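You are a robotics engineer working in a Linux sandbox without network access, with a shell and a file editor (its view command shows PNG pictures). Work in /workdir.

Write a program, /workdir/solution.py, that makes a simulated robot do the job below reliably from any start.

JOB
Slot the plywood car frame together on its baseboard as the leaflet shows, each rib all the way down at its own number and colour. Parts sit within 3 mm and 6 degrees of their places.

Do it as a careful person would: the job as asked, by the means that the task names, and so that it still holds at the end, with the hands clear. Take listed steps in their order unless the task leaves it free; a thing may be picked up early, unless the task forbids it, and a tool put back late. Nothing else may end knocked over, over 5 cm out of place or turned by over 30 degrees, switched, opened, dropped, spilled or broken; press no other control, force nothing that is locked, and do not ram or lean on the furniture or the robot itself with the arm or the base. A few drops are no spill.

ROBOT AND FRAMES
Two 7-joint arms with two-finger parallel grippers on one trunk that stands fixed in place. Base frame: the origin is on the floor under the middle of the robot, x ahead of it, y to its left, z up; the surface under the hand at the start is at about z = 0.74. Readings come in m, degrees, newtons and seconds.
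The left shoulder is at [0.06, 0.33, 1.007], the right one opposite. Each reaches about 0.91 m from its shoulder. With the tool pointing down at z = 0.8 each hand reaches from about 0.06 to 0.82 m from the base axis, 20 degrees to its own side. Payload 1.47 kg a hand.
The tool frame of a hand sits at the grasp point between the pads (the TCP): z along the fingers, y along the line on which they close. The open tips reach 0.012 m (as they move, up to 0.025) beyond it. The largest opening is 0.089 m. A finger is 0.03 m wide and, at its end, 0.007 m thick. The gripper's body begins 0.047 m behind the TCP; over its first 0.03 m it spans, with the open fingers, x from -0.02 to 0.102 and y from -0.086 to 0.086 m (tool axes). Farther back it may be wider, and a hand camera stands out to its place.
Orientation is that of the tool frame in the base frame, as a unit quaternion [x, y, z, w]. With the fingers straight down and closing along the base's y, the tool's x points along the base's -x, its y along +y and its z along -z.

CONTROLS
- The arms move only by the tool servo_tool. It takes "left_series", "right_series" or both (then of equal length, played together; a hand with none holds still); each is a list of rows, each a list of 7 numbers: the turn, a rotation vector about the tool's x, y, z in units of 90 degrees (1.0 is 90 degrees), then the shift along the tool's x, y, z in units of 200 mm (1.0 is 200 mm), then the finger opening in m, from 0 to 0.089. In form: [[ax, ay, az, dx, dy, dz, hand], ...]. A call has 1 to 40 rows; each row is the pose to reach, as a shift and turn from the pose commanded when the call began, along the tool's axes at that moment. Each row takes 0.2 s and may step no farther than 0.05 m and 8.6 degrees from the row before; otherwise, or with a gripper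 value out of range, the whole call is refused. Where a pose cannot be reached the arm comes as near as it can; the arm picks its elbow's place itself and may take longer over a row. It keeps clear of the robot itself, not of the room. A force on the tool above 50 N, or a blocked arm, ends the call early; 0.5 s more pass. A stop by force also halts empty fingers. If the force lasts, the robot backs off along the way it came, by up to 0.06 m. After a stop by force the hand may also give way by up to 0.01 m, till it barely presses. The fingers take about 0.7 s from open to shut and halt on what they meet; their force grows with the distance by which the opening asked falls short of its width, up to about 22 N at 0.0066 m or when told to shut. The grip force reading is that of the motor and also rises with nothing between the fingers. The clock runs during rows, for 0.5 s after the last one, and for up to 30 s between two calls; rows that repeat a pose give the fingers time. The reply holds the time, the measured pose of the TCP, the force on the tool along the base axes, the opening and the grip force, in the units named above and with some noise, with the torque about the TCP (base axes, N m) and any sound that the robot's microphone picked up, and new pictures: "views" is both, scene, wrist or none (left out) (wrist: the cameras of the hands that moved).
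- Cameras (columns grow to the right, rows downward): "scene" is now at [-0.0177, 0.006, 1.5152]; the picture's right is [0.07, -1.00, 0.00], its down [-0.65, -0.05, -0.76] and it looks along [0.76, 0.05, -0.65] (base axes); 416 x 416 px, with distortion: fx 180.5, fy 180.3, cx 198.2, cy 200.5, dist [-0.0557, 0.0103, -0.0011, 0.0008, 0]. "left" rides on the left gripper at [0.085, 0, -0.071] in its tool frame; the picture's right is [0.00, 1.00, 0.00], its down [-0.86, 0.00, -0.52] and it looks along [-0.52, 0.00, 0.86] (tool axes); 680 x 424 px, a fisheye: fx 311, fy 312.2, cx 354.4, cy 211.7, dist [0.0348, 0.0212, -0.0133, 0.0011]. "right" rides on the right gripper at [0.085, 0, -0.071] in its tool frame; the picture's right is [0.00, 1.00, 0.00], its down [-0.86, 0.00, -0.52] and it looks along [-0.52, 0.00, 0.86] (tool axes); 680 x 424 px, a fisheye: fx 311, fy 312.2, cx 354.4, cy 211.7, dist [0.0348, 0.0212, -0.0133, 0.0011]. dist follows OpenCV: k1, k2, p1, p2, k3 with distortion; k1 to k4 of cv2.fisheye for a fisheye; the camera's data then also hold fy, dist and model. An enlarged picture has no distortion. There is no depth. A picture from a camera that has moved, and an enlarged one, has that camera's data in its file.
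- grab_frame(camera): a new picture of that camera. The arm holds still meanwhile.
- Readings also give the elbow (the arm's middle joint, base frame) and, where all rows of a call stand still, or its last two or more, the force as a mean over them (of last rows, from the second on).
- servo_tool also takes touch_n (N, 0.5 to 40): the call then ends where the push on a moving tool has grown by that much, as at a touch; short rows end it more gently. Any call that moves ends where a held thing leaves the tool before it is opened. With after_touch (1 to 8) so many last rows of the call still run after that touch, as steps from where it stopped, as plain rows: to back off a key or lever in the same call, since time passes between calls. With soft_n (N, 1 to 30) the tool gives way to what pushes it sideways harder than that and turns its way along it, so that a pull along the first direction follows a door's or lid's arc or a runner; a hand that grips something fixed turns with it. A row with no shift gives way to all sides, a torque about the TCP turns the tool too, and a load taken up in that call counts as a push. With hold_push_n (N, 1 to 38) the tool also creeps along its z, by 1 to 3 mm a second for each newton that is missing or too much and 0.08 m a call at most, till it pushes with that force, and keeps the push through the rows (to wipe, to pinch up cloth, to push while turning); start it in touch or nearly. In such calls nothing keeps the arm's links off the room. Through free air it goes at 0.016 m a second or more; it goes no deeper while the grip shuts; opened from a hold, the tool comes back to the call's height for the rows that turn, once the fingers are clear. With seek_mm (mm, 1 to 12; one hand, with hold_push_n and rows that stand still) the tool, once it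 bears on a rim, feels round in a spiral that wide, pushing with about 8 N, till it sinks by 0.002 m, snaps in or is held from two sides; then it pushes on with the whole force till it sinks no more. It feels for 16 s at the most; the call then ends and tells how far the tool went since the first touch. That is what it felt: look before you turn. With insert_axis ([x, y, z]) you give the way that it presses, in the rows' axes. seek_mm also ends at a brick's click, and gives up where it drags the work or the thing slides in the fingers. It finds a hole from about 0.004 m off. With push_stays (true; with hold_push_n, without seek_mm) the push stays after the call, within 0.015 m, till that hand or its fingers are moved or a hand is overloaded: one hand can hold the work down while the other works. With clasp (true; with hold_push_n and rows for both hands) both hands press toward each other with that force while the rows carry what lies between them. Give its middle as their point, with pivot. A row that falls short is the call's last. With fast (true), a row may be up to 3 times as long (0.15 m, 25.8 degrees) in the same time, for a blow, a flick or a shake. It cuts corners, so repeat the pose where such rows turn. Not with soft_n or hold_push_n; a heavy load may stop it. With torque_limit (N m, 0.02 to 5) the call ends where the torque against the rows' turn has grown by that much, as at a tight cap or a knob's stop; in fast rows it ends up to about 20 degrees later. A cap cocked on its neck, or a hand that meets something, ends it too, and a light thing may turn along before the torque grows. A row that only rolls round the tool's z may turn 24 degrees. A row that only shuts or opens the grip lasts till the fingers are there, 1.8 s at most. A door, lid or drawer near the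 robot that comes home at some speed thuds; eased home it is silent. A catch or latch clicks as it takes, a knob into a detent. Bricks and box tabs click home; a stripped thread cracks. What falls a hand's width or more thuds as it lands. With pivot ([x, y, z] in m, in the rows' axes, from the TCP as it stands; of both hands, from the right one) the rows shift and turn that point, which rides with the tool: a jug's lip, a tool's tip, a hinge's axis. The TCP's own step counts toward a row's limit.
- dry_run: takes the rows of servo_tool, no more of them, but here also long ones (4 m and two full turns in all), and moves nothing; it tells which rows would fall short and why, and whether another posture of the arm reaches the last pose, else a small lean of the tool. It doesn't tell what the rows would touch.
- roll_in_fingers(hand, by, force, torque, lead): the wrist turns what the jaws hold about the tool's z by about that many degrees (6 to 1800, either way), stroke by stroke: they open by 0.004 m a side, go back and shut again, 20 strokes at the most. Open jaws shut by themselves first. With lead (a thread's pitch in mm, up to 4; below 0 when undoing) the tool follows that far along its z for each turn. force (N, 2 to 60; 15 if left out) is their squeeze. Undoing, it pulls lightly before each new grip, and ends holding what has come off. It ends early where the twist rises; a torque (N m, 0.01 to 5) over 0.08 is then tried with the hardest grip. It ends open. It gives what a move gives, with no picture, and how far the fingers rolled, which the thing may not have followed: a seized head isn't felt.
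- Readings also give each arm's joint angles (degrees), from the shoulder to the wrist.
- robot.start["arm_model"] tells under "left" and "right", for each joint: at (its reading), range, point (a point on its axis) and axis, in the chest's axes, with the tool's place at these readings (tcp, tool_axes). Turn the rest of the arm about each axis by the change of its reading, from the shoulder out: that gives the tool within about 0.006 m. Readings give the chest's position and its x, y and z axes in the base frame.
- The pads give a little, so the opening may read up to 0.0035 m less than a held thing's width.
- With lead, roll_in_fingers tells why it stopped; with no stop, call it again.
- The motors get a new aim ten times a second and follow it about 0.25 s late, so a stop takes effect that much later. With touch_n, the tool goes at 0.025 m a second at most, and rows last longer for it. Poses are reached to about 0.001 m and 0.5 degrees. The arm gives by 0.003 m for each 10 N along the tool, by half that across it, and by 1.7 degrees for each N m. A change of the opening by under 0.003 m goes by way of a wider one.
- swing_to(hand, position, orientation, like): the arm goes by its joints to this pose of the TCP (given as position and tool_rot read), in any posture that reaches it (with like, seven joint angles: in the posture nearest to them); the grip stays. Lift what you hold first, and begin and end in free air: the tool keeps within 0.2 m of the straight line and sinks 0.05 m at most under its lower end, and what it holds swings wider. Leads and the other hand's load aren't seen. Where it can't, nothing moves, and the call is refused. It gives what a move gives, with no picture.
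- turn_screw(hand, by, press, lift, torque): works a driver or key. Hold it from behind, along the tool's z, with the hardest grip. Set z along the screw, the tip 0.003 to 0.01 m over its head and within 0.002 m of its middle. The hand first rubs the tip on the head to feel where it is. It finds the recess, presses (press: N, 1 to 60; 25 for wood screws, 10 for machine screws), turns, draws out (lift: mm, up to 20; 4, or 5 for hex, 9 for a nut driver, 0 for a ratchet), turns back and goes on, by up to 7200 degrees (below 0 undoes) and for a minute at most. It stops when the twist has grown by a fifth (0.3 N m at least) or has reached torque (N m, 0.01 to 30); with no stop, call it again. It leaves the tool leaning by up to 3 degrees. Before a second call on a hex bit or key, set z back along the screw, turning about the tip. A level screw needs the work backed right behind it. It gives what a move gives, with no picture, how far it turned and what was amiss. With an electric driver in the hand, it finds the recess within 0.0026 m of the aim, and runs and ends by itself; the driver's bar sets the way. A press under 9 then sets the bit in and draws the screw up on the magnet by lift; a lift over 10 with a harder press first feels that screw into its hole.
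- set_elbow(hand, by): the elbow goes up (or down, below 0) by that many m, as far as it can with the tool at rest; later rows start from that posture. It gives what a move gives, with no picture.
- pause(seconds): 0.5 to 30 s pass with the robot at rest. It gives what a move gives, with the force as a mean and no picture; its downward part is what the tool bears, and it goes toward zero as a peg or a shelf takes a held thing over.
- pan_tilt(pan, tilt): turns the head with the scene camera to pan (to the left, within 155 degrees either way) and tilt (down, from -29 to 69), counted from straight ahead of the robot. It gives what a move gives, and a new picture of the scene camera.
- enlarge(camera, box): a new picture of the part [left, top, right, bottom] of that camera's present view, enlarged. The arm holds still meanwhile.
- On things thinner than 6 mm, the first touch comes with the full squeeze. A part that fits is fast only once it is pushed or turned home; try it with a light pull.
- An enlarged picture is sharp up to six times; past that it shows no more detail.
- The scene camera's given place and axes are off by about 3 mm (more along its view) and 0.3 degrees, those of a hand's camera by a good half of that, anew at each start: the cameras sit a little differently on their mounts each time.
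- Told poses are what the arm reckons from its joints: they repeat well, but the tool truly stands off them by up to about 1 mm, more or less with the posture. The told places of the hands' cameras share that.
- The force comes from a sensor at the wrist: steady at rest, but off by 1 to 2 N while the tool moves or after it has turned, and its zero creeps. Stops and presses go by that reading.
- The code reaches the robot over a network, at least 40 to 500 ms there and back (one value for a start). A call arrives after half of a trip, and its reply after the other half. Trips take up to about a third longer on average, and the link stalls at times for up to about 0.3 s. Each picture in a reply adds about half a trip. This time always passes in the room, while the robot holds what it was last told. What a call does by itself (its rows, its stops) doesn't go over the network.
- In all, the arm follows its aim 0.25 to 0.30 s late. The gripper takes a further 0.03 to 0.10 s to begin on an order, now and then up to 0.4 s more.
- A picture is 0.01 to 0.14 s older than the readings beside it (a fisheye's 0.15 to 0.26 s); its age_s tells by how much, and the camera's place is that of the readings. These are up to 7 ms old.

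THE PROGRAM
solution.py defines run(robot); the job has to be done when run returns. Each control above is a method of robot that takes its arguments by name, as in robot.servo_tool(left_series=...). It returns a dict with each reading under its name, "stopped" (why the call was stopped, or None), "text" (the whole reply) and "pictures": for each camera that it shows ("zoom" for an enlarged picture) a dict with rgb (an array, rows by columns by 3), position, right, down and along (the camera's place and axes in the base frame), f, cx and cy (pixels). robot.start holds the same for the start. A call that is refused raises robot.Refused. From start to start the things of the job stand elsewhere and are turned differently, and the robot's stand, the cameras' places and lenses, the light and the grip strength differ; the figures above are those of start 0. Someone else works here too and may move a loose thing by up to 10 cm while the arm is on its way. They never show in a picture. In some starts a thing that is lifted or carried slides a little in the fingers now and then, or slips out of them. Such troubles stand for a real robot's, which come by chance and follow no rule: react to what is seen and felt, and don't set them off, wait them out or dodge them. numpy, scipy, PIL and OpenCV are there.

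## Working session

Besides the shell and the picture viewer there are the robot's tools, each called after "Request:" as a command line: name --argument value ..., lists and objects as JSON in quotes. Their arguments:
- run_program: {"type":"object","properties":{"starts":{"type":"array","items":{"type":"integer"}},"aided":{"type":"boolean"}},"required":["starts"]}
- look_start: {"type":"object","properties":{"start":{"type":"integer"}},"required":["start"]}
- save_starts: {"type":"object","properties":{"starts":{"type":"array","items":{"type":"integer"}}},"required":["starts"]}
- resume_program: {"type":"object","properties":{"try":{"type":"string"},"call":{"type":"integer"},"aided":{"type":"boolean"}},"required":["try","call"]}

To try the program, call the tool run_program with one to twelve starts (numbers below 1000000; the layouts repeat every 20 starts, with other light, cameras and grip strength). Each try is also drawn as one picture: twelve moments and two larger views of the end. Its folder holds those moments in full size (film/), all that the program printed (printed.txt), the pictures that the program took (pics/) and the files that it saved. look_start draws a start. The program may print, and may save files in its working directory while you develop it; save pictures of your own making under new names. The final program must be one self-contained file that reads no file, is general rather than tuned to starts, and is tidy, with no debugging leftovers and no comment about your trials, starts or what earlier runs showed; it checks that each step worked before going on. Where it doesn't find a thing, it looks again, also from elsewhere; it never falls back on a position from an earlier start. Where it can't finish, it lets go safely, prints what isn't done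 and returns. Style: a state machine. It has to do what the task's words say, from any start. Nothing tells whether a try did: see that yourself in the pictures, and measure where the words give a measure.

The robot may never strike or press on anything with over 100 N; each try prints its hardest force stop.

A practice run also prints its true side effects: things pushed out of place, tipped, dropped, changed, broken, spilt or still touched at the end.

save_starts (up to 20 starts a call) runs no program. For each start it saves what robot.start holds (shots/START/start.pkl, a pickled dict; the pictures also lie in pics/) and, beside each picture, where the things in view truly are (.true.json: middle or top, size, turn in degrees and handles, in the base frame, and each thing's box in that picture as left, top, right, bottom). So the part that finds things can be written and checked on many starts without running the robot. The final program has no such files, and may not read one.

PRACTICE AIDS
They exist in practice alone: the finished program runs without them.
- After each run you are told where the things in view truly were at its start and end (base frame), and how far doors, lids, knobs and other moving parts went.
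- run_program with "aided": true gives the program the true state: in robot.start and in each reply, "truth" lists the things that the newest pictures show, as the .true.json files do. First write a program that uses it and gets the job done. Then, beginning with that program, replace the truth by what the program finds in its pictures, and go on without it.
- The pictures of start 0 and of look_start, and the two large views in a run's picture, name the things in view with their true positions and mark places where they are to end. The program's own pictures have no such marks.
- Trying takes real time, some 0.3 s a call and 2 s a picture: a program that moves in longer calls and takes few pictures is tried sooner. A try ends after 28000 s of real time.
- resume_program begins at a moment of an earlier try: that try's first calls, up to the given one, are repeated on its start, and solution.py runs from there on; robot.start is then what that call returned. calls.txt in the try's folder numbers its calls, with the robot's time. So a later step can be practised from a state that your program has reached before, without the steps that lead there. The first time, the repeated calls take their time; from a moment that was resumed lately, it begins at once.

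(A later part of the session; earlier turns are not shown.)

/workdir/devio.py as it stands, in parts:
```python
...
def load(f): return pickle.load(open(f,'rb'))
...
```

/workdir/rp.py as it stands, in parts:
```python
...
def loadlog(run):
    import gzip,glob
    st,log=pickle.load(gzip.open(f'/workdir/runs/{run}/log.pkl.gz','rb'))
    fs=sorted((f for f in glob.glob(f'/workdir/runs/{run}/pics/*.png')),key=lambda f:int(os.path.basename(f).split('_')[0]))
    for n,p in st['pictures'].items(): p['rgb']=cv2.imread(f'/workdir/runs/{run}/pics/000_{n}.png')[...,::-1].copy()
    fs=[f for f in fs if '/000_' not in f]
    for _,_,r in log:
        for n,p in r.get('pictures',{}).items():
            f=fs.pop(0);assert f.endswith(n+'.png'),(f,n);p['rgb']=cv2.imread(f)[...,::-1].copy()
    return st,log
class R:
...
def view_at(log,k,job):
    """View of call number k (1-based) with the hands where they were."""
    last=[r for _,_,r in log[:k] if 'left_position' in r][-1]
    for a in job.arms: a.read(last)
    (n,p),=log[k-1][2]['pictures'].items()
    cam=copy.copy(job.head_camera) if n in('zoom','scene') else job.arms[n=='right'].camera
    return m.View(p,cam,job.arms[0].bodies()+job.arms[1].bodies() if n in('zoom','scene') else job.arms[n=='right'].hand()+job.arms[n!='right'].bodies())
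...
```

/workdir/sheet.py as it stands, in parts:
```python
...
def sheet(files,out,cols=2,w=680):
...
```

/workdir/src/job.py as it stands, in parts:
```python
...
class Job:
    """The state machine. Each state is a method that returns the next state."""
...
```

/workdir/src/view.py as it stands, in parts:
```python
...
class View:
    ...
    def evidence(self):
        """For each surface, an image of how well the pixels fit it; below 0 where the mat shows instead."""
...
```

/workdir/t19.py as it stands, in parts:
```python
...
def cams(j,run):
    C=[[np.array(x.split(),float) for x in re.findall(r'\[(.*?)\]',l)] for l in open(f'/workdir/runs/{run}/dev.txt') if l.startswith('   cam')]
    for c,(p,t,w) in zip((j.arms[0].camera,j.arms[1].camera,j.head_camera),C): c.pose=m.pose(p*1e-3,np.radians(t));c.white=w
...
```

Request:
run_program --starts '[44,40,47,45,50,33,48,32,34,35,29,24]' --aided true

```text
start 44: the program ran to its end; ended at 675 s after 403 calls; force stops 0; side effects: none; picture: runs/019_start44/film.png
truly, at the start (base frame, m): side profile middle [0.753, 0.345, 0.803], turned -90.0 degrees; side profile middle [0.753, -0.035, 0.803], turned -90.0 degrees; red taped rib middle [0.635, 0.445, 0.775], turned 0.0 degrees; orange taped rib middle [0.635, -0.18, 0.78], turned 0.0 degrees; yellow taped rib middle [0.635, -0.09, 0.784], turned 0.0 degrees; green taped rib middle [0.635, 0.535, 0.796], turned 0.0 degrees; teal taped rib middle [0.635, -0.135, 0.8], turned 0.0 degrees; blue taped rib middle [0.635, 0.4, 0.797], turned 0.0 degrees; purple taped rib middle [0.635, -0.225, 0.789], turned 0.0 degrees; black taped rib middle [0.635, 0.49, 0.784], turned 0.0 degrees; grooved baseboard middle [0.6, 0.155, 0.762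], turned -90.0 degrees; frame board middle [0.635, 0.155, 0.752], turned -90.0 degrees
truly, at the end (base frame, m): side profile middle [0.566, 0.156, 0.815], turned -90.0 degrees; side profile middle [0.634, 0.155, 0.815], turned -90.0 degrees; red taped rib middle [0.6, 0.016, 0.795], turned 0.0 degrees; orange taped rib middle [0.6, 0.056, 0.8], turned 0.0 degrees; yellow taped rib middle [0.6, 0.095, 0.804], turned 0.0 degrees; green taped rib middle [0.73, 0.537, 0.755], turned 12.0 degrees; teal taped rib middle [0.635, -0.135, 0.8], turned 0.0 degrees; blue taped rib middle [0.635, 0.4, 0.797], turned 0.0 degrees; purple taped rib middle [0.635, -0.225, 0.789], turned 0.0 degrees; black taped rib middle [0.635, 0.49, 0.784], turned -3.0 degrees; grooved baseboard middle [0.6, 0.155, 0.762], turned -90.0 degrees; frame board middle [0.635, 0.155, 0.752], turned -90.0 degrees
   STOP 186 316.4 stopped in row 13 (left hand): the held thing left the tool; the commanded pose is now the
Trouble: the left arm was stopped on its way.
   STOP 211 360.5 stopped in row 4 (left hand): the held thing left the tool; the commanded pose is now the 
Trouble: the left arm was stopped on its way.
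Trouble: the fingers did not close on the green rib.
Trouble: the fingers did not close on the green rib.
Trouble: the fingers did not close on the green rib.
Not finished, because the green rib was not found. Not in place: green rib, teal rib, blue rib, purple rib, black rib.

start 40: the program ran to its end; ended at 204 s after 120 calls; force stops 0; side effects: none; picture: runs/019_start40/film.png
truly, at the start (base frame, m): side profile middle [0.753, 0.295, 0.803], turned -90.0 degrees; side profile middle [0.753, -0.085, 0.803], turned -90.0 degrees; red taped rib middle [0.635, 0.395, 0.775], turned 0.0 degrees; orange taped rib middle [0.635, -0.23, 0.78], turned 0.0 degrees; yellow taped rib middle [0.635, -0.14, 0.784], turned 0.0 degrees; green taped rib middle [0.635, 0.485, 0.796], turned 0.0 degrees; teal taped rib middle [0.635, -0.185, 0.8], turned 0.0 degrees; blue taped rib middle [0.635, 0.35, 0.797], turned 0.0 degrees; purple taped rib middle [0.635, -0.275, 0.789], turned 0.0 degrees; black taped rib middle [0.635, 0.44, 0.784], turned 0.0 degrees; grooved baseboard middle [0.6, 0.105, 0.762], turned -90.0 degrees; frame board middle [0.635, 0.105, 0.752], turned -90.0 degrees
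truly, at the end (base frame, m): side profile middle [0.795, 0.296, 0.783], turned -90.0 degrees; side profile middle [0.753, -0.085, 0.803], turned -90.0 degrees; red taped rib middle [0.635, 0.395, 0.775], turned 0.0 degrees; orange taped rib middle [0.635, -0.23, 0.78], turned 0.0 degrees; yellow taped rib middle [0.635, -0.14, 0.784], turned 0.0 degrees; green taped rib middle [0.635, 0.485, 0.796], turned 0.0 degrees; teal taped rib middle [0.635, -0.185, 0.8], turned 0.0 degrees; blue taped rib middle [0.635, 0.35, 0.797], turned 0.0 degrees; purple taped rib middle [0.635, -0.275, 0.789], turned 0.0 degrees; black taped rib middle [0.635, 0.44, 0.784], turned 0.0 degrees; grooved baseboard middle [0.6, 0.105, 0.762], turned -90.0 degrees; frame board middle [0.635, 0.105, 0.752], turned -90.0 degrees
   STOP 46 90.1 stopped in row 8 (left hand): the held thing left the tool; the commanded pose is now the 
Trouble: the left arm was stopped on its way.
Trouble: the first side profile has slipped out of the fingers.
   STOP 76 134.3 stopped in row 1 (left hand): the held thing left the tool; the commanded pose is now the 
Not finished, because the first side profile was not found. Not in place: first side profile, second side profile, red rib, orange rib, yellow rib, green rib, teal rib, blue rib, purple rib, black rib.

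start 47: the program ran to its end; ended at 626 s after 342 calls; force stops 0; side effects: none; picture: runs/019_start47/film.png
truly, at the start (base frame, m): side profile middle [0.753, 0.295, 0.803], turned -90.0 degrees; side profile middle [0.753, -0.085, 0.803], turned -90.0 degrees; red taped rib middle [0.635, 0.395, 0.775], turned 0.0 degrees; orange taped rib middle [0.635, -0.23, 0.78], turned 0.0 degrees; yellow taped rib middle [0.635, -0.14, 0.784], turned 0.0 degrees; green taped rib middle [0.635, 0.485, 0.796], turned 0.0 degrees; teal taped rib middle [0.635, -0.185, 0.8], turned 0.0 degrees; blue taped rib middle [0.635, 0.35, 0.797], turned 0.0 degrees; purple taped rib middle [0.635, -0.275, 0.789], turned 0.0 degrees; black taped rib middle [0.635, 0.44, 0.784], turned 0.0 degrees; grooved baseboard middle [0.6, 0.105, 0.762], turned -90.0 degrees; frame board middle [0.635, 0.105, 0.752], turned -90.0 degrees
truly, at the end (base frame, m): side profile middle [0.566, 0.104, 0.815], turned -90.0 degrees; side profile middle [0.634, 0.104, 0.815], turned -90.0 degrees; red taped rib middle [0.6, -0.035, 0.795], turned 0.0 degrees; orange taped rib middle [0.6, 0.005, 0.8], turned 0.0 degrees; yellow taped rib middle [0.6, 0.045, 0.804], turned 0.0 degrees; green taped rib middle [0.6, 0.084, 0.816], turned 0.0 degrees; teal taped rib middle [0.6, 0.124, 0.82], turned 0.0 degrees; blue taped rib middle [0.6, 0.164, 0.817], turned 0.0 degrees; purple taped rib middle [0.601, 0.204, 0.809], turned 0.0 degrees; black taped rib middle [0.601, 0.244, 0.804], turned 0.0 degrees; grooved baseboard middle [0.6, 0.105, 0.762], turned -90.0 degrees; frame board middle [0.635, 0.105, 0.752], turned -90.0 degrees
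The frame is complete.

start 45: the program ran to its end; ended at 452 s after 303 calls; force stops 0; side effects: none; picture: runs/019_start45/film.png
truly, at the start (base frame, m): side profile middle [0.753, 0.245, 0.803], turned -90.0 degrees; side profile middle [0.753, -0.135, 0.803], turned -90.0 degrees; red taped rib middle [0.635, 0.345, 0.775], turned 0.0 degrees; orange taped rib middle [0.635, -0.28, 0.78], turned 0.0 degrees; yellow taped rib middle [0.635, -0.19, 0.784], turned 0.0 degrees; green taped rib middle [0.635, 0.435, 0.796], turned 0.0 degrees; teal taped rib middle [0.635, -0.235, 0.8], turned 0.0 degrees; blue taped rib middle [0.635, 0.3, 0.797], turned 0.0 degrees; purple taped rib middle [0.635, -0.325, 0.789], turned 0.0 degrees; black taped rib middle [0.635, 0.39, 0.784], turned 0.0 degrees; grooved baseboard middle [0.6, 0.055, 0.762], turned -90.0 degrees; frame board middle [0.635, 0.055, 0.752], turned -90.0 degrees
truly, at the end (base frame, m): side profile middle [0.566, 0.055, 0.815], turned -90.0 degrees; side profile middle [0.634, 0.055, 0.815], turned -90.0 degrees; red taped rib middle [0.601, -0.085, 0.795], turned 0.0 degrees; orange taped rib middle [0.601, -0.045, 0.8], turned 0.0 degrees; yellow taped rib middle [0.601, -0.005, 0.804], turned 0.0 degrees; green taped rib middle [0.6, 0.035, 0.816], turned 0.0 degrees; teal taped rib middle [0.6, 0.075, 0.82], turned 0.0 degrees; blue taped rib middle [0.6, 0.116, 0.817], turned 0.0 degrees; purple taped rib middle [0.6, 0.156, 0.809], turned 0.0 degrees; black taped rib middle [0.6, 0.196, 0.804], turned 0.0 degrees; grooved baseboard middle [0.6, 0.055, 0.762], turned -90.0 degrees; frame board middle [0.635, 0.055, 0.752], turned -90.0 degrees
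The frame is complete.

start 50: the program ran to its end; ended at 560 s after 354 calls; force stops 0; side effects: none; picture: runs/019_start50/film.png
truly, at the start (base frame, m): side profile middle [0.703, 0.145, 0.803], turned -90.0 degrees; side profile middle [0.703, -0.235, 0.803], turned -90.0 degrees; red taped rib middle [0.585, 0.245, 0.775], turned 0.0 degrees; orange taped rib middle [0.585, -0.38, 0.78], turned 0.0 degrees; yellow taped rib middle [0.585, -0.29, 0.784], turned 0.0 degrees; green taped rib middle [0.585, 0.335, 0.796], turned 0.0 degrees; teal taped rib middle [0.585, -0.335, 0.8], turned 0.0 degrees; blue taped rib middle [0.585, 0.2, 0.797], turned 0.0 degrees; purple taped rib middle [0.585, -0.425, 0.789], turned 0.0 degrees; black taped rib middle [0.585, 0.29, 0.784], turned 0.0 degrees; grooved baseboard middle [0.55, -0.045, 0.762], turned -90.0 degrees; frame board middle [0.585, -0.045, 0.752], turned -90.0 degrees
truly, at the end (base frame, m): side profile middle [0.516, -0.045, 0.815], turned -90.0 degrees; side profile middle [0.584, -0.044, 0.815], turned -90.0 degrees; red taped rib middle [0.55, -0.185, 0.795], turned 0.0 degrees; orange taped rib middle [0.55, -0.145, 0.8], turned 0.0 degrees; yellow taped rib middle [0.55, -0.105, 0.804], turned 0.0 degrees; green taped rib middle [0.55, -0.065, 0.816], turned 0.0 degrees; teal taped rib middle [0.55, -0.025, 0.82], turned 0.0 degrees; blue taped rib middle [0.55, 0.016, 0.817], turned 0.0 degrees; purple taped rib middle [0.55, 0.056, 0.809], turned 1.0 degrees; black taped rib middle [0.551, 0.096, 0.804], turned 1.0 degrees; grooved baseboard middle [0.55, -0.045, 0.762], turned -90.0 degrees; frame board middle [0.585, -0.045, 0.752], turned -90.0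 degrees
Trouble: the blue rib did not go into its slots.
Trouble: the blue rib did not go into its slots.
Trouble: the blue rib did not go into its slots.
The frame is complete.

start 33: the program ran to its end; ended at 497 s after 304 calls; force stops 0; side effects: none; picture: runs/019_start33/film.png
truly, at the start (base frame, m): side profile middle [0.703, 0.345, 0.803], turned -90.0 degrees; side profile middle [0.703, -0.035, 0.803], turned -90.0 degrees; red taped rib middle [0.585, 0.445, 0.775], turned 0.0 degrees; orange taped rib middle [0.585, -0.18, 0.78], turned 0.0 degrees; yellow taped rib middle [0.585, -0.09, 0.784], turned 0.0 degrees; green taped rib middle [0.585, 0.535, 0.796], turned 0.0 degrees; teal taped rib middle [0.585, -0.135, 0.8], turned 0.0 degrees; blue taped rib middle [0.585, 0.4, 0.797], turned 0.0 degrees; purple taped rib middle [0.585, -0.225, 0.789], turned 0.0 degrees; black taped rib middle [0.585, 0.49, 0.784], turned 0.0 degrees; grooved baseboard middle [0.55, 0.155, 0.762], turned -90.0 degrees; frame board middle [0.585, 0.155, 0.752], turned -90.0 degrees
truly, at the end (base frame, m): side profile middle [0.516, 0.155, 0.815], turned -90.0 degrees; side profile middle [0.584, 0.154, 0.815], turned -90.0 degrees; red taped rib middle [0.55, 0.014, 0.795], turned 0.0 degrees; orange taped rib middle [0.55, 0.055, 0.8], turned 0.0 degrees; yellow taped rib middle [0.55, 0.095, 0.804], turned 0.0 degrees; green taped rib middle [0.55, 0.134, 0.816], turned 0.0 degrees; teal taped rib middle [0.55, 0.175, 0.82], turned 0.0 degrees; blue taped rib middle [0.55, 0.214, 0.817], turned 0.0 degrees; purple taped rib middle [0.55, 0.255, 0.809], turned 0.0 degrees; black taped rib middle [0.551, 0.294, 0.804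], turned 0.0 degrees; grooved baseboard middle [0.55, 0.155, 0.762], turned -90.0 degrees; frame board middle [0.585, 0.155, 0.752], turned -90.0 degrees
The frame is complete.

start 48: the program ran to its end; ended at 580 s after 414 calls; force stops 0; side effects: none; picture: runs/019_start48/film.png
truly, at the start (base frame, m): side profile middle [0.603, 0.245, 0.803], turned -90.0 degrees; side profile middle [0.603, -0.135, 0.803], turned -90.0 degrees; red taped rib middle [0.485, 0.345, 0.775], turned 0.0 degrees; orange taped rib middle [0.485, -0.28, 0.78], turned 0.0 degrees; yellow taped rib middle [0.485, -0.19, 0.784], turned 0.0 degrees; green taped rib middle [0.485, 0.435, 0.796], turned 0.0 degrees; teal taped rib middle [0.485, -0.235, 0.8], turned 0.0 degrees; blue taped rib middle [0.485, 0.3, 0.797], turned 0.0 degrees; purple taped rib middle [0.485, -0.325, 0.789], turned 0.0 degrees; black taped rib middle [0.485, 0.39, 0.784], turned 0.0 degrees; grooved baseboard middle [0.45, 0.055, 0.762], turned -90.0 degrees; frame board middle [0.485, 0.055, 0.752], turned -90.0 degrees
truly, at the end (base frame, m): side profile middle [0.416, 0.054, 0.815], turned -90.0 degrees; side profile middle [0.484, 0.054, 0.815], turned -90.0 degrees; red taped rib middle [0.45, -0.086, 0.795], turned 0.0 degrees; orange taped rib middle [0.45, -0.046, 0.8], turned 0.0 degrees; yellow taped rib middle [0.45, -0.006, 0.804], turned 0.0 degrees; green taped rib middle [0.45, 0.034, 0.816], turned 0.0 degrees; teal taped rib middle [0.45, 0.074, 0.82], turned 0.0 degrees; blue taped rib middle [0.45, 0.114, 0.817], turned 0.0 degrees; purple taped rib middle [0.45, 0.154, 0.809], turned 0.0 degrees; black taped rib middle [0.45, 0.194, 0.804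], turned 0.0 degrees; grooved baseboard middle [0.45, 0.055, 0.762], turned -90.0 degrees; frame board middle [0.485, 0.055, 0.752], turned -90.0 degrees
   STOP 101 155.2 stopped in row 13 (right hand): the held thing left the tool; the commanded pose is now th
Trouble: the right arm was stopped on its way.
The frame is complete.

start 32: the program ran to its end; ended at 363 s after 232 calls; force stops 0; side effects: none; picture: runs/019_start32/film.png
truly, at the start (base frame, m): side profile middle [0.753, 0.195, 0.803], turned -90.0 degrees; side profile middle [0.753, -0.185, 0.803], turned -90.0 degrees; red taped rib middle [0.635, 0.295, 0.775], turned 0.0 degrees; orange taped rib middle [0.635, -0.33, 0.78], turned 0.0 degrees; yellow taped rib middle [0.635, -0.24, 0.784], turned 0.0 degrees; green taped rib middle [0.635, 0.385, 0.796], turned 0.0 degrees; teal taped rib middle [0.635, -0.285, 0.8], turned 0.0 degrees; blue taped rib middle [0.635, 0.25, 0.797], turned 0.0 degrees; purple taped rib middle [0.635, -0.375, 0.789], turned 0.0 degrees; black taped rib middle [0.635, 0.34, 0.784], turned 0.0 degrees; grooved baseboard middle [0.6, 0.005, 0.762], turned -90.0 degrees; frame board middle [0.635, 0.005, 0.752], turned -90.0 degrees
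truly, at the end (base frame, m): side profile middle [0.566, 0.006, 0.815], turned -90.0 degrees; side profile middle [0.634, 0.006, 0.815], turned -90.0 degrees; red taped rib middle [0.6, -0.134, 0.795], turned 0.0 degrees; orange taped rib middle [0.6, -0.229, 0.78], turned 12.0 degrees; yellow taped rib middle [0.636, -0.243, 0.785], turned 0.0 degrees; green taped rib middle [0.635, 0.385, 0.796], turned 0.0 degrees; teal taped rib middle [0.635, -0.285, 0.8], turned 0.0 degrees; blue taped rib middle [0.635, 0.25, 0.797], turned 0.0 degrees; purple taped rib middle [0.635, -0.375, 0.789], turned 0.0 degrees; black taped rib middle [0.635, 0.34, 0.784], turned 0.0 degrees; grooved baseboard middle [0.6, 0.005, 0.762], turned -90.0 degrees; frame board middle [0.635, 0.005, 0.752], turned -90.0 degrees
   STOP 131 206.0 stopped in row 10 (right hand): the held thing left the tool; the commanded pose is now th
Trouble: the right arm was stopped on its way.
Trouble: the orange rib has slipped out of the fingers.
   STOP 159 248.0 stopped in row 1 (right hand): the held thing left the tool; the commanded pose is now the
Trouble: the fingers did not close on the orange rib.
Trouble: the right arm cannot reach its next place.
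Trouble: the right arm cannot reach its next place.
Not finished, because too many tries have failed. Not in place: orange rib, yellow rib, green rib, teal rib, blue rib, purple rib, black rib.

start 34: the program ran to its end; ended at 604 s after 344 calls; force stops 0; side effects: none; picture: runs/019_start34/film.png
truly, at the start (base frame, m): side profile middle [0.703, 0.245, 0.803], turned -90.0 degrees; side profile middle [0.703, -0.135, 0.803], turned -90.0 degrees; red taped rib middle [0.585, 0.345, 0.775], turned 0.0 degrees; orange taped rib middle [0.585, -0.28, 0.78], turned 0.0 degrees; yellow taped rib middle [0.585, -0.19, 0.784], turned 0.0 degrees; green taped rib middle [0.585, 0.435, 0.796], turned 0.0 degrees; teal taped rib middle [0.585, -0.235, 0.8], turned 0.0 degrees; blue taped rib middle [0.585, 0.3, 0.797], turned 0.0 degrees; purple taped rib middle [0.585, -0.325, 0.789], turned 0.0 degrees; black taped rib middle [0.585, 0.39, 0.784], turned 0.0 degrees; grooved baseboard middle [0.55, 0.055, 0.762], turned -90.0 degrees; frame board middle [0.585, 0.055, 0.752], turned -90.0 degrees
truly, at the end (base frame, m): side profile middle [0.515, 0.055, 0.815], turned -90.0 degrees; side profile middle [0.583, 0.055, 0.815], turned -90.0 degrees; red taped rib middle [0.549, -0.086, 0.795], turned 0.0 degrees; orange taped rib middle [0.549, -0.045, 0.8], turned 0.0 degrees; yellow taped rib middle [0.549, -0.005, 0.804], turned 0.0 degrees; green taped rib middle [0.549, 0.035, 0.816], turned 0.0 degrees; teal taped rib middle [0.549, 0.074, 0.82], turned 0.0 degrees; blue taped rib middle [0.549, 0.114, 0.817], turned 0.0 degrees; purple taped rib middle [0.549, 0.155, 0.809], turned 0.0 degrees; black taped rib middle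 [0.549, 0.194, 0.804], turned 0.0 degrees; grooved baseboard middle [0.55, 0.055, 0.762], turned -90.0 degrees; frame board middle [0.585, 0.055, 0.752], turned -90.0 degrees
Trouble: the purple rib did not go into its slots.
The frame is complete.

start 35: the program ran to its end; ended at 607 s after 336 calls; force stops 0; side effects: none; picture: runs/019_start35/film.png
truly, at the start (base frame, m): side profile middle [0.653, 0.245, 0.803], turned -90.0 degrees; side profile middle [0.653, -0.135, 0.803], turned -90.0 degrees; red taped rib middle [0.535, 0.345, 0.775], turned 0.0 degrees; orange taped rib middle [0.535, -0.28, 0.78], turned 0.0 degrees; yellow taped rib middle [0.535, -0.19, 0.784], turned 0.0 degrees; green taped rib middle [0.535, 0.435, 0.796], turned 0.0 degrees; teal taped rib middle [0.535, -0.235, 0.8], turned 0.0 degrees; blue taped rib middle [0.535, 0.3, 0.797], turned 0.0 degrees; purple taped rib middle [0.535, -0.325, 0.789], turned 0.0 degrees; black taped rib middle [0.535, 0.39, 0.784], turned 0.0 degrees; grooved baseboard middle [0.5, 0.055, 0.762], turned -90.0 degrees; frame board middle [0.535, 0.055, 0.752], turned -90.0 degrees
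truly, at the end (base frame, m): side profile middle [0.466, 0.055, 0.815], turned -90.0 degrees; side profile middle [0.534, 0.056, 0.815], turned -90.0 degrees; red taped rib middle [0.5, -0.085, 0.795], turned 0.0 degrees; orange taped rib middle [0.5, -0.045, 0.8], turned 0.0 degrees; yellow taped rib middle [0.501, -0.004, 0.804], turned 0.0 degrees; green taped rib middle [0.501, 0.035, 0.816], turned 0.0 degrees; teal taped rib middle [0.5, 0.075, 0.82], turned 0.0 degrees; blue taped rib middle [0.5, 0.115, 0.817], turned 0.0 degrees; purple taped rib middle [0.5, 0.156, 0.809], turned 0.0 degrees; black taped rib middle [0.5, 0.196, 0.804], turned 0.0 degrees; grooved baseboard middle [0.5, 0.055, 0.762], turned -90.0 degrees; frame board middle [0.535, 0.055, 0.752], turned -90.0 degrees
   STOP 133 245.4 stopped in row 8 (right hand): the held thing left the tool; the commanded pose is now the
Trouble: the right arm was stopped on its way.
The frame is complete.

start 29: the program ran to its end; ended at 473 s after 310 calls; force stops 0; side effects: none; picture: runs/019_start29/film.png
truly, at the start (base frame, m): side profile middle [0.653, 0.245, 0.803], turned -90.0 degrees; side profile middle [0.653, -0.135, 0.803], turned -90.0 degrees; red taped rib middle [0.535, 0.345, 0.775], turned 0.0 degrees; orange taped rib middle [0.535, -0.28, 0.78], turned 0.0 degrees; yellow taped rib middle [0.535, -0.19, 0.784], turned 0.0 degrees; green taped rib middle [0.535, 0.435, 0.796], turned 0.0 degrees; teal taped rib middle [0.535, -0.235, 0.8], turned 0.0 degrees; blue taped rib middle [0.535, 0.3, 0.797], turned 0.0 degrees; purple taped rib middle [0.535, -0.325, 0.789], turned 0.0 degrees; black taped rib middle [0.535, 0.39, 0.784],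 turned 0.0 degrees; grooved baseboard middle [0.5, 0.055, 0.762], turned -90.0 degrees; frame board middle [0.535, 0.055, 0.752], turned -90.0 degrees
truly, at the end (base frame, m): side profile middle [0.466, 0.055, 0.815], turned -90.0 degrees; side profile middle [0.534, 0.055, 0.815], turned -90.0 degrees; red taped rib middle [0.501, -0.086, 0.795], turned 0.0 degrees; orange taped rib middle [0.501, -0.046, 0.8], turned 0.0 degrees; yellow taped rib middle [0.501, -0.006, 0.804], turned 0.0 degrees; green taped rib middle [0.5, 0.034, 0.816], turned 0.0 degrees; teal taped rib middle [0.5, 0.074, 0.82], turned 0.0 degrees; blue taped rib middle [0.5, 0.114, 0.817], turned 0.0 degrees; purple taped rib middle [0.501, 0.154, 0.809], turned 0.0 degrees; black taped rib middle [0.5, 0.194, 0.804], turned 0.0 degrees; grooved baseboard middle [0.5, 0.055, 0.762], turned -90.0 degrees; frame board middle [0.535, 0.055, 0.752], turned -90.0 degrees; frame leaflet middle [0.814, 0.119, 0.873], turned -93.0 degrees
The frame is complete.

start 24: the program ran to its end; ended at 420 s after 270 calls; force stops 0; side effects: none; picture: runs/019_start24/film.png
truly, at the start (base frame, m): side profile middle [0.753, 0.345, 0.803], turned -90.0 degrees; side profile middle [0.753, -0.035, 0.803], turned -90.0 degrees; red taped rib middle [0.635, 0.445, 0.775], turned 0.0 degrees; orange taped rib middle [0.635, -0.18, 0.78], turned 0.0 degrees; yellow taped rib middle [0.635, -0.09, 0.784], turned 0.0 degrees; green taped rib middle [0.635, 0.535, 0.796], turned 0.0 degrees; teal taped rib middle [0.635, -0.135, 0.8], turned 0.0 degrees; blue taped rib middle [0.635, 0.4, 0.797], turned 0.0 degrees; purple taped rib middle [0.635, -0.225, 0.789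], turned 0.0 degrees; black taped rib middle [0.635, 0.49, 0.784], turned 0.0 degrees; grooved baseboard middle [0.6, 0.155, 0.762], turned -90.0 degrees; frame board middle [0.635, 0.155, 0.752], turned -90.0 degrees
truly, at the end (base frame, m): side profile middle [0.566, 0.155, 0.815], turned -90.0 degrees; side profile middle [0.634, 0.155, 0.815], turned -90.0 degrees; red taped rib middle [0.599, 0.015, 0.795], turned 0.0 degrees; orange taped rib middle [0.599, 0.055, 0.8], turned 0.0 degrees; yellow taped rib middle [0.6, 0.096, 0.804], turned 0.0 degrees; green taped rib middle [0.6, 0.135, 0.816], turned 0.0 degrees; teal taped rib middle [0.635, -0.187, 0.781], turned 1.0 degrees; blue taped rib middle [0.635, 0.4, 0.797], turned 0.0 degrees; purple taped rib middle [0.635, -0.23, 0.789], turned 0.0 degrees; black taped rib middle [0.635, 0.49, 0.784], turned 0.0 degrees; grooved baseboard middle [0.6, 0.155, 0.762], turned -90.0 degrees; frame board middle [0.635, 0.155, 0.752], turned -90.0 degrees
Trouble: the teal rib has slipped out of the fingers.
   STOP 224 346.8 stopped in row 1 (right hand): the held thing left the tool; the commanded pose is now the
Not finished, because the teal rib was not found. Not in place: teal rib, blue rib, purple rib, black rib.
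```

```bash
cd /workdir && for s in 44 40 32 24; do echo "== $s"; awk '/STOP|slipped/{f=1} f' runs/019_start$s/dev.txt | cut -c1-175 | sed 's/stopped in row/row/; s/the held thing left the tool.*/LEFT/' | head -42; done
```

```text
== 44
   STOP 186 316.4 row 13 (left hand): LEFT
185-186 316s lift>EXC green l sh[]
Trouble: the left arm was stopped on its way.
186-188 319s recover>search green l sh[]
188-201 334s search>locate green l sh[0.89, 0.89, 0.88, 0.89, 0.89, 0.89] part[-0.0 1.0 -0.4 -0.3 -0.4]
201-208 349s locate>grasp green l sh[0.87] part[-0.4 0.4 -0.5 -0.3 -0.3]
208-210 359s grasp>lift green l sh[] w=0.0572/0.0594 at=-59 up=-64.2 lean=90 RELAY
   STOP 211 360.5 row 4 (left hand): LEFT
210-211 360s lift>EXC green l sh[]
Trouble: the left arm was stopped on its way.
211-214 365s recover>search green l sh[]
214-229 383s search>locate green l sh[0.26, 0.31, 0.91, 0.36, 0.4, 0.3] part[0.6 0.8 -0.3 -0.0 -1.0]
229-236 397s locate>grasp green l sh[0.89] part[0.3 1.2 -0.5 0.0 -0.2]
236-239 407s grasp>EXC green l sh[] w=0.0/0.0296 at=-59 up=-96.4 lean=90 RELAY
Trouble: the fingers did not close on the green rib.
239-242 411s recover>search green l sh[]
242-286 472s search>locate green r sh[0.41, 0.48, 0.41, 0.27, 0.14, 0.16] part[0.1 0.2 -1.7 -1.5 -7.8]
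286-294 490s locate>grasp green l sh[0.89] part[-0.1 0.8 0.6 -0.1 -2.0]
294-297 502s grasp>EXC green l sh[] w=0.0/0.0296 at=-59 up=-96.4 lean=90 RELAY
Trouble: the fingers did not close on the green rib.
297-300 506s recover>search green l sh[]
300-344 568s search>locate green r sh[0.34, 0.34, 0.44, 0.49, 0.45, 0.27] part[-0.0 0.2 -2.6 -1.8 -8.1]
344-352 587s locate>grasp green l sh[0.9] part[0.3 0.9 0.4 0.3 -1.9]
352-355 599s grasp>EXC green l sh[] w=0.0/0.0296 at=-59 up=-96.4 lean=90 RELAY
Trouble: the fingers did not close on the green rib.
355-358 603s recover>search green l sh[]
358-402 665s search>EXC green r sh[0.42, 0.34, 0.23, 0.44, 0.41, 0.15] part[-11.7 0.9 0.4 -4.7 -1.9]
Not finished, because the green rib was not found. Not in place: green rib, teal rib, blue rib, purple rib, black rib.
402-403 674s give_up>None green r sh[]
== 40
   STOP 46 90.1 row 8 (left hand): LEFT
45-46 90s lift>EXC first l sh[]
Trouble: the left arm was stopped on its way.
46-49 93s recover>search first l sh[]
49-64 110s search>locate first l sh[0.87, 0.87, 0.56, 0.29, 0.27, 0.87] part[0.4 -0.6 -1.3 -0.1 0.1]
64-71 124s locate>grasp first l sh[0.83] part[0.2 -0.5 -0.5 -0.2 0.4]
71-74 130s grasp>lift first l sh[] w=0.006/0.0060 at=0 up=-6.8 lean=0
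74-75 134s lift>EXC first l sh[]
Trouble: the first side profile has slipped out of the fingers.
   STOP 76 134.3 row 1 (left hand): LEFT
75-77 135s recover>search first l sh[]
77-119 192s search>EXC first r sh[0.29, 0.29, 0.27, 0.3, 0.23, 0.25] part[-58.1 -1.1 19.5 0.0 -66.4]
Not finished, because the first side profile was not found. Not in place: first side profile, second side profile, red rib, orange rib, yellow rib, green rib, teal rib, blue r
119-120 204s give_up>None first r sh[]
== 32
   STOP 131 206.0 row 10 (right hand): LEFT
130-131 206s lift>EXC orange r sh[]
Trouble: the right arm was stopped on its way.
131-134 209s recover>search orange r sh[]
134-147 223s search>locate orange r sh[0.9, 0.9, 0.9, 0.9, 0.9, 0.9] part[-1.0 -1.1 0.1 0.2 0.1]
147-154 236s locate>grasp orange r sh[0.94] part[-0.5 -1.3 0.5 0.2 0.2]
154-156 242s grasp>lift orange r sh[] w=0.006/0.0060 at=0 up=8.7 lean=0
156-157 245s lift>carry orange r sh[]
157-158 247s carry>align orange r sh[]
158-158 247s align>EXC orange r sh[] part[34.5 -99.3 0.5 -6.8 -10.8] board[0.3 -0.6 -0.2 -0.1 0.0] prof[-0.1 0.1 -0.2]
Trouble: the orange rib has slipped out of the fingers.
   STOP 159 248.0 row 1 (right hand): LEFT
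158-160 249s recover>search orange r sh[]
160-173 263s search>locate orange r sh[0.92, 0.92, 0.92, 0.91, 0.91, 0.91] part[-0.2 -0.8 0.3 -0.1 0.0]
173-180 276s locate>grasp orange r sh[0.91] part[-0.4 -0.7 -0.0 0.0 0.0]
180-182 288s grasp>EXC orange r sh[] w=0.012/0.0060 at=55 up=-5.5 lean=40 RELAY
Trouble: the fingers did not close on the orange rib.
182-185 292s recover>search orange r sh[]
185-198 307s search>locate orange r sh[0.87, 0.87, 0.87, 0.88, 0.87, 0.87] part[-0.2 -0.6 0.1 0.1 0.6]
198-198 307s locate>EXC orange r sh[] part[-0.2 -0.6 0.1 0.1 0.6]
Trouble: the right arm cannot reach its next place.
198-200 314s recover>search orange r sh[]
200-214 331s search>locate orange r sh[0.89, 0.89, 0.88, 0.89, 0.89, 0.45] part[-0.0 -0.7 0.1 0.0 0.5]
214-214 331s locate>EXC orange r sh[] part[-0.0 -0.7 0.1 0.0 0.5]
Trouble: the right arm cannot reach its next place.
214-216 338s recover>search orange r sh[]
216-230 355s search>locate orange r sh[0.88, 0.88, 0.87, 0.88, 0.88, 0.88] part[-0.0 -0.6 0.2 0.1 0.6]
230-230 355s locate>EXC orange r sh[] part[-0.0 -0.6 0.2 0.1 0.6]
Not finished, because too many tries have failed. Not in place: orange rib, yellow rib, green rib, teal rib, blue rib, purple rib, black rib.
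230-232 363s give_up>None orange r sh[]
== 24
Trouble: the teal rib has slipped out of the fingers.
   STOP 224 346.8 row 1 (right hand): LEFT
223-225 348s recover>search teal r sh[]
225-269 410s search>EXC teal r sh[0.06, 0.1, 0.06, 0.22, 0.06, 0.04] part[0.2 53.0 19.0 -0.6 -57.0]
Not finished, because the teal rib was not found. Not in place: teal rib, blue rib, purple rib, black rib.
269-270 420s give_up>None teal r sh[]
```

```bash
cd /workdir && cat > sp.py <<'EOF'
"""sheet of logged pictures: run:call,call,..."""
from rp import *
ims=[]
for a in sys.argv[1:]:
    run,ks=a.split(':');st,log=loadlog(run)
    for k in map(int,ks.split(',')):
        k=min(i for i in range(k-1,len(log)) if log[i][2].get('pictures'));im=list(log[k][2]['pictures'].values())[0]['rgb'][...,::-1].copy()
        cv2.putText(im,f'{run[-2:]}:{k+1}',(5,20),0,.7,(0,255,255),2);ims.append(im)
sheet(ims,'v/a.png',min(3,len(ims)),620)
EOF
cat sheet.py; python sp.py 019_start44:203,208,236 019_start40:79,82,85 019_start24:227,230,233 019_start32:175,180,187
```

```text
import sys,pickle,cv2,numpy as np
def sheet(files,out,cols=2,w=680):
    ims=[]
    for f in files:
        im=pickle.load(open(f,'rb'))['rgb'][...,::-1].copy() if isinstance(f,str) else f
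        im=cv2.resize(im,(w,int(im.shape[0]*w/im.shape[1])),interpolation=cv2.INTER_AREA if w<im.shape[1] else cv2.INTER_CUBIC)
        if isinstance(f,str): cv2.putText(im,f.split('/',1)[-1],(4,14),0,0.45,(0,255,255),1)
        ims.append(im)
    rows=[]
    for i in range(0,len(ims),cols):
        r=ims[i:i+cols];h=max(x.shape[0] for x in r)
        r=[np.pad(x,((0,h-x.shape[0]),(0,0),(0,0))) for x in r]+[np.zeros((h,w,3),np.uint8)]*(cols-len(r))
        rows.append(np.hstack(r))
    cv2.imwrite(out,np.vstack(rows))
if __name__=='__main__':
    sheet(sys.argv[4:],sys.argv[1],int(sys.argv[2]),int(sys.argv[3]))
```

View /workdir/v/a.png

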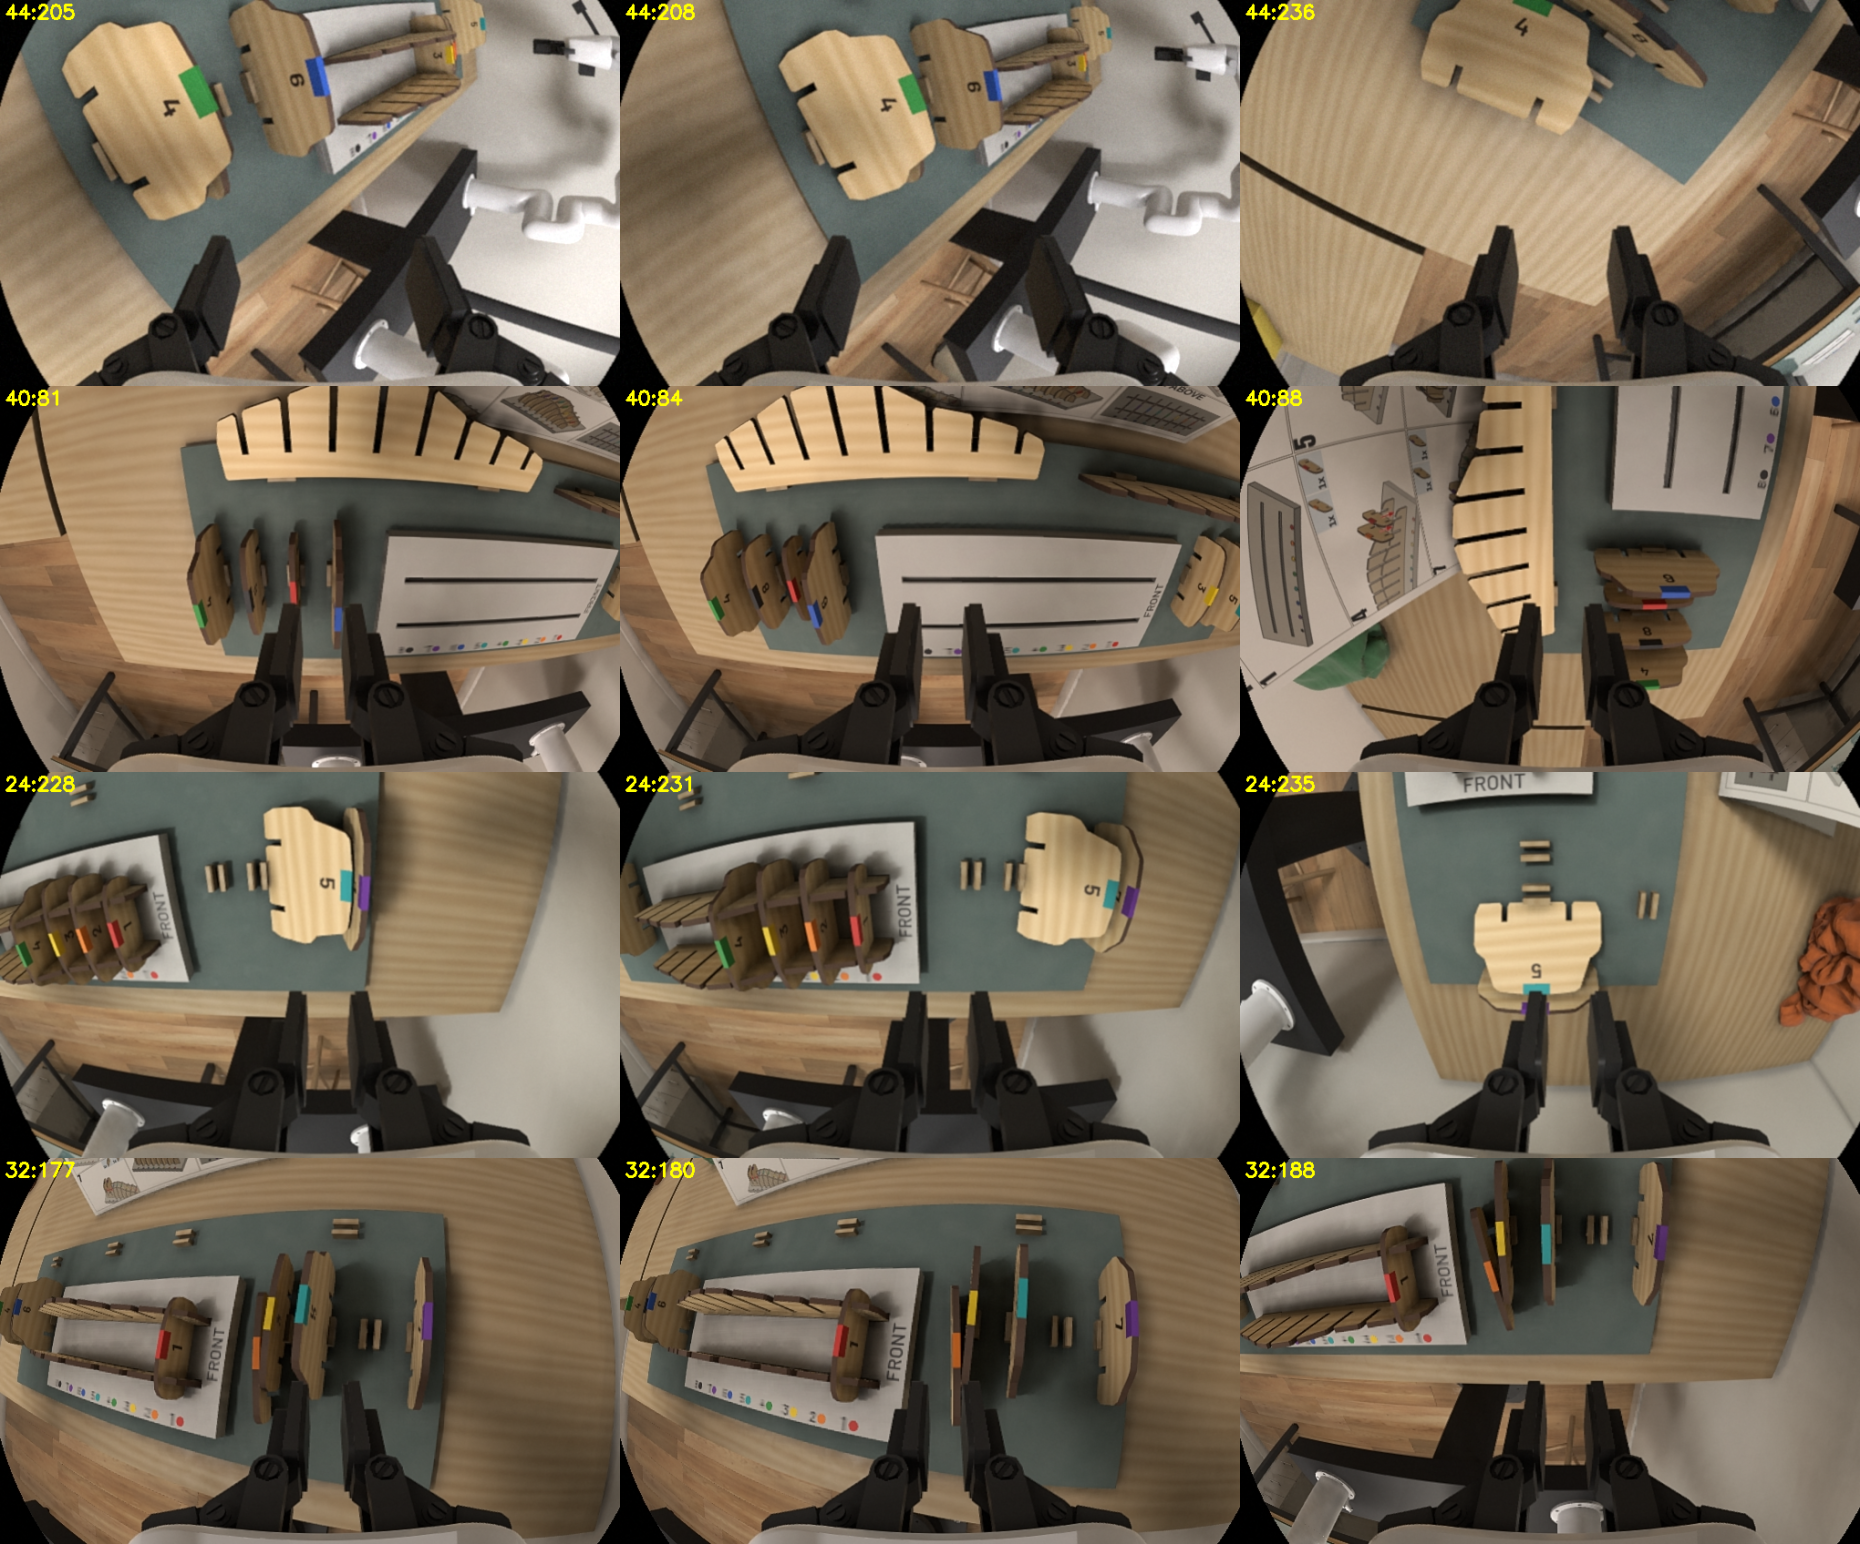

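```bash
cd /workdir && cat > lg.py <<'EOF'
"""log lines: run name from to"""
import gzip,pickle,sys,numpy as np
st,log=pickle.load(gzip.open(f'runs/{sys.argv[1]}/log.pkl.gz'));nm=sys.argv[2].split(',')
for k in range(int(sys.argv[3]),min(int(sys.argv[4]),len(log))+1):
    n,kw,r=log[k-1];h='left' if 'left_series' in kw or kw.get('hand')=='left' else 'right' if 'right_series' in kw or kw.get('hand')=='right' else None
    s=f'{k} {n[:5]} '
    if h: s+=f"{r['clock']} {h[0]} n{len(kw.get(h+'_series',[]))} p{np.round(np.array(r[h+'_position'])*1e3).astype(int).tolist()} F{r[h+'_wrist_force']} w{r[h+'_grip_width']*1e3:.1f} g{r[h+'_grasp_force']} "+(r['stopped'] or '')[8:60]+' '.join(l[:60] for l in r['text'].split('\n') if 'sound' in l.lower() or 'thud' in l)
    s+=' '.join(f"{e['name'][:3]}{[round(x*1e3) for x in e['centre']]} y{e.get('yaw')} t{e.get('tilt')}" for e in r.get('truth',[]) if any(x in e['name'] for x in nm) and (not h or k%1==0))
    if len(s)>14: print(s)
EOF
python lg.py 019_start44 green 208 240 | grep -v "^2[12][0-9] pause" | cut -c1-190 | sed -n '1,8p;20,40p'; python lg.py 019_start32 orange,yellow 180 188 | cut -c1-200
cat > t22.py <<'EOF'
from rp import *
from t19 import cams
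for run,k,px in (('019_start40',81,[(380,60),(600,200),(500,200),(80,200)]),('019_start24',228,[(330,100),(380,125),(398,135),(500,130)]),('019_start44',205,[(130,150),(212,100),(20,300)]),('019_start44',236,[(290,80),(320,5),(100,100)])):
    st,log=loadlog(run);r=R.__new__(R);r.start=st;j=m.Job(r);cams(j,run);v=view_at(log,k,j)
    for x,y in px:
        l=np.log(v.rgb[y,x]/v.camera.white+.04);print(run,k,(x,y),v.rgb[y,x].round(),np.round([l[0]-l[1],l[2]-l[1],np.log(np.exp(l).mean()/1.04)],2),{n:round(float(e),2) for n,e in zip(m.SURFACES,v.evidence[:,y,x]) if e>.05})
EOF
python t22.py
```

```text
208 grab_ gre[649, 507, 795] y4.0 t42
209 servo 357.4 l n27 p[587, 532, 799] F[0.4, 1.7, 2.8] w77.2 g0.5 gre[649, 507, 795] y4.0 t42
210 servo 359.1 l n1 p[588, 528, 799] F[1.0, -3.0, 3.4] w57.2 g27.3 gre[655, 509, 795] y9.0 t42
211 servo 360.5 l n13 p[589, 541, 807] F[0.5, -0.5, 0.8] w0.0 g22.7 in row 4 (left hand): the held thing left the tool; gre[700, 546, 762] y8.0 t91
212 servo 361.4 l n1 p[589, 541, 806] F[-0.2, -0.4, 0.5] w0.0 g22.8 gre[700, 546, 762] y8.0 t91
213 servo 363.0 l n1 p[589, 541, 806] F[-0.3, -0.3, 0.3] w76.8 g0.1 gre[700, 546, 762] y8.0 t91
214 servo 365.0 l n6 p[599, 568, 915] F[0.0, -0.3, -0.2] w76.8 g0.0 gre[700, 546, 762] y8.0 t91
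215 servo 366.4 l n3 p[600, 568, 971] F[-0.2, -0.6, 0.0] w76.8 g0.2 gre[700, 546, 762] y8.0 t91
231 servo 392.4 l n3 p[582, 555, 917] F[0.3, 0.0, -0.2] w42.0 g0.2 gre[700, 546, 762] y8.0 t91
232 pause gre[700, 546, 762] y8.0 t91
233 grab_ gre[700, 546, 762] y8.0 t91
234 servo 395.4 l n3 p[642, 593, 917] F[0.4, -0.5, 0.1] w42.0 g0.0 gre[700, 546, 762] y8.0 t91
235 pause gre[700, 546, 762] y8.0 t91
236 grab_ gre[700, 546, 762] y8.0 t91
237 servo 398.9 l n1 p[640, 593, 917] F[0.1, -0.2, 0.3] w42.0 g0.1 gre[700, 546, 762] y8.0 t91
238 servo 405.3 l n28 p[636, 590, 782] F[-0.1, 0.2, -0.3] w42.0 g0.0 gre[700, 546, 762] y8.0 t91
239 servo 406.7 l n1 p[636, 590, 782] F[0.2, 0.2, -0.2] w0.0 g23.2 gre[709, 541, 761] y7.0 t91
240 servo 407.7 l n1 p[636, 590, 782] F[0.1, 0.1, -0.1] w0.0 g22.7 gre[709, 541, 761] y7.0 t91
180 grab_ ora[601, -232, 780] y7.0 t11 yel[635, -243, 784] y0.0 t8
181 servo 282.7 r n24 p[547, -244, 803] F[0.1, 0.0, 0.0] w14.8 g0.2 ora[601, -232, 780] y7.0 t9 yel[635, -243, 785] y0.0 t7
182 servo 288.4 r n1 p[547, -244, 802] F[-0.1, -1.7, -0.4] w12.0 g27.8 ora[601, -229, 781] y13.0 t7 yel[636, -243, 785] y-1.0 t6
183 servo 289.2 r n1 p[547, -244, 802] F[0.0, -1.7, -0.3] w12.0 g27.7 ora[601, -229, 781] y13.0 t7 yel[636, -243, 785] y-1.0 t6
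184 servo 290.3 r n1 p[547, -243, 802] F[0.0, 0.0, -0.1] w18.1 g0.0 ora[600, -226, 781] y12.0 t3 yel[636, -240, 784] y0.0 t1
185 servo 292.2 r n6 p[546, -252, 916] F[0.0, -0.1, -0.5] w18.1 g0.0 ora[600, -229, 780] y12.0 t9 yel[636, -243, 785] y0.0 t6
186 servo 294.4 r n7 p[580, -298, 972] F[0.0, 0.0, -0.6] w18.1 g0.0 ora[600, -229, 780] y12.0 t9 yel[636, -243, 785] y0.0 t6
187 pause ora[600, -229, 780] y12.0 t9 yel[636, -243, 785] y0.0 t6
188 grab_ ora[600, -229, 780] y12.0 t9 yel[636, -243, 785] y0.0 t6
019_start40 81 (380, 60) [195. 160. 117.] [ 0.11 -0.22  0.08] {'wood': 0.21}
019_start40 81 (600, 200) [174. 161. 148.] [-0.    0.    0.12] {'white': 0.89, 'mat': 0.07}
019_start40 81 (500, 200) [159. 147. 134.] [ 0.   -0.01  0.03] {'white': 0.84, 'mat': 0.09}
019_start40 81 (80, 200) [151. 112.  80.] [ 0.21 -0.23 -0.22] {'wood': 0.11}
019_start24 228 (330, 100) [240. 211. 161.] [ 0.1  -0.2   0.05] {'wood': 0.13}
019_start24 228 (380, 125) [ 63. 163. 161.] [-0.9   0.05 -0.37] {'teal': 0.87}
019_start24 228 (398, 135) [119.  69. 154.] [ 0.48  0.8  -0.49] {'purple': 0.89}
019_start24 228 (500, 130) [164. 140. 106.] [ 0.13 -0.21 -0.33] {'wood': 0.17}
019_start44 205 (130, 150) [165. 134.  96.] [ 0.17 -0.29 -0.27] {'wood': 0.33}
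019_start44 205 (212, 100) [ 62. 144.  69.] [-0.81 -0.67 -0.61] {'green': 0.52}
019_start44 205 (20, 300) [161. 140. 113.] [ 0.11 -0.18 -0.23] {'wood': 0.15}
019_start44 236 (290, 80) [162. 136. 101.] [ 0.15 -0.26 -0.26] {'wood': 0.24}
019_start44 236 (320, 5) [40. 92. 43.] [-0.77 -0.66 -1.02] {'green': 0.64}
019_start44 236 (100, 100) [177. 154. 121.] [ 0.11 -0.21 -0.14] {'wood': 0.18}
```

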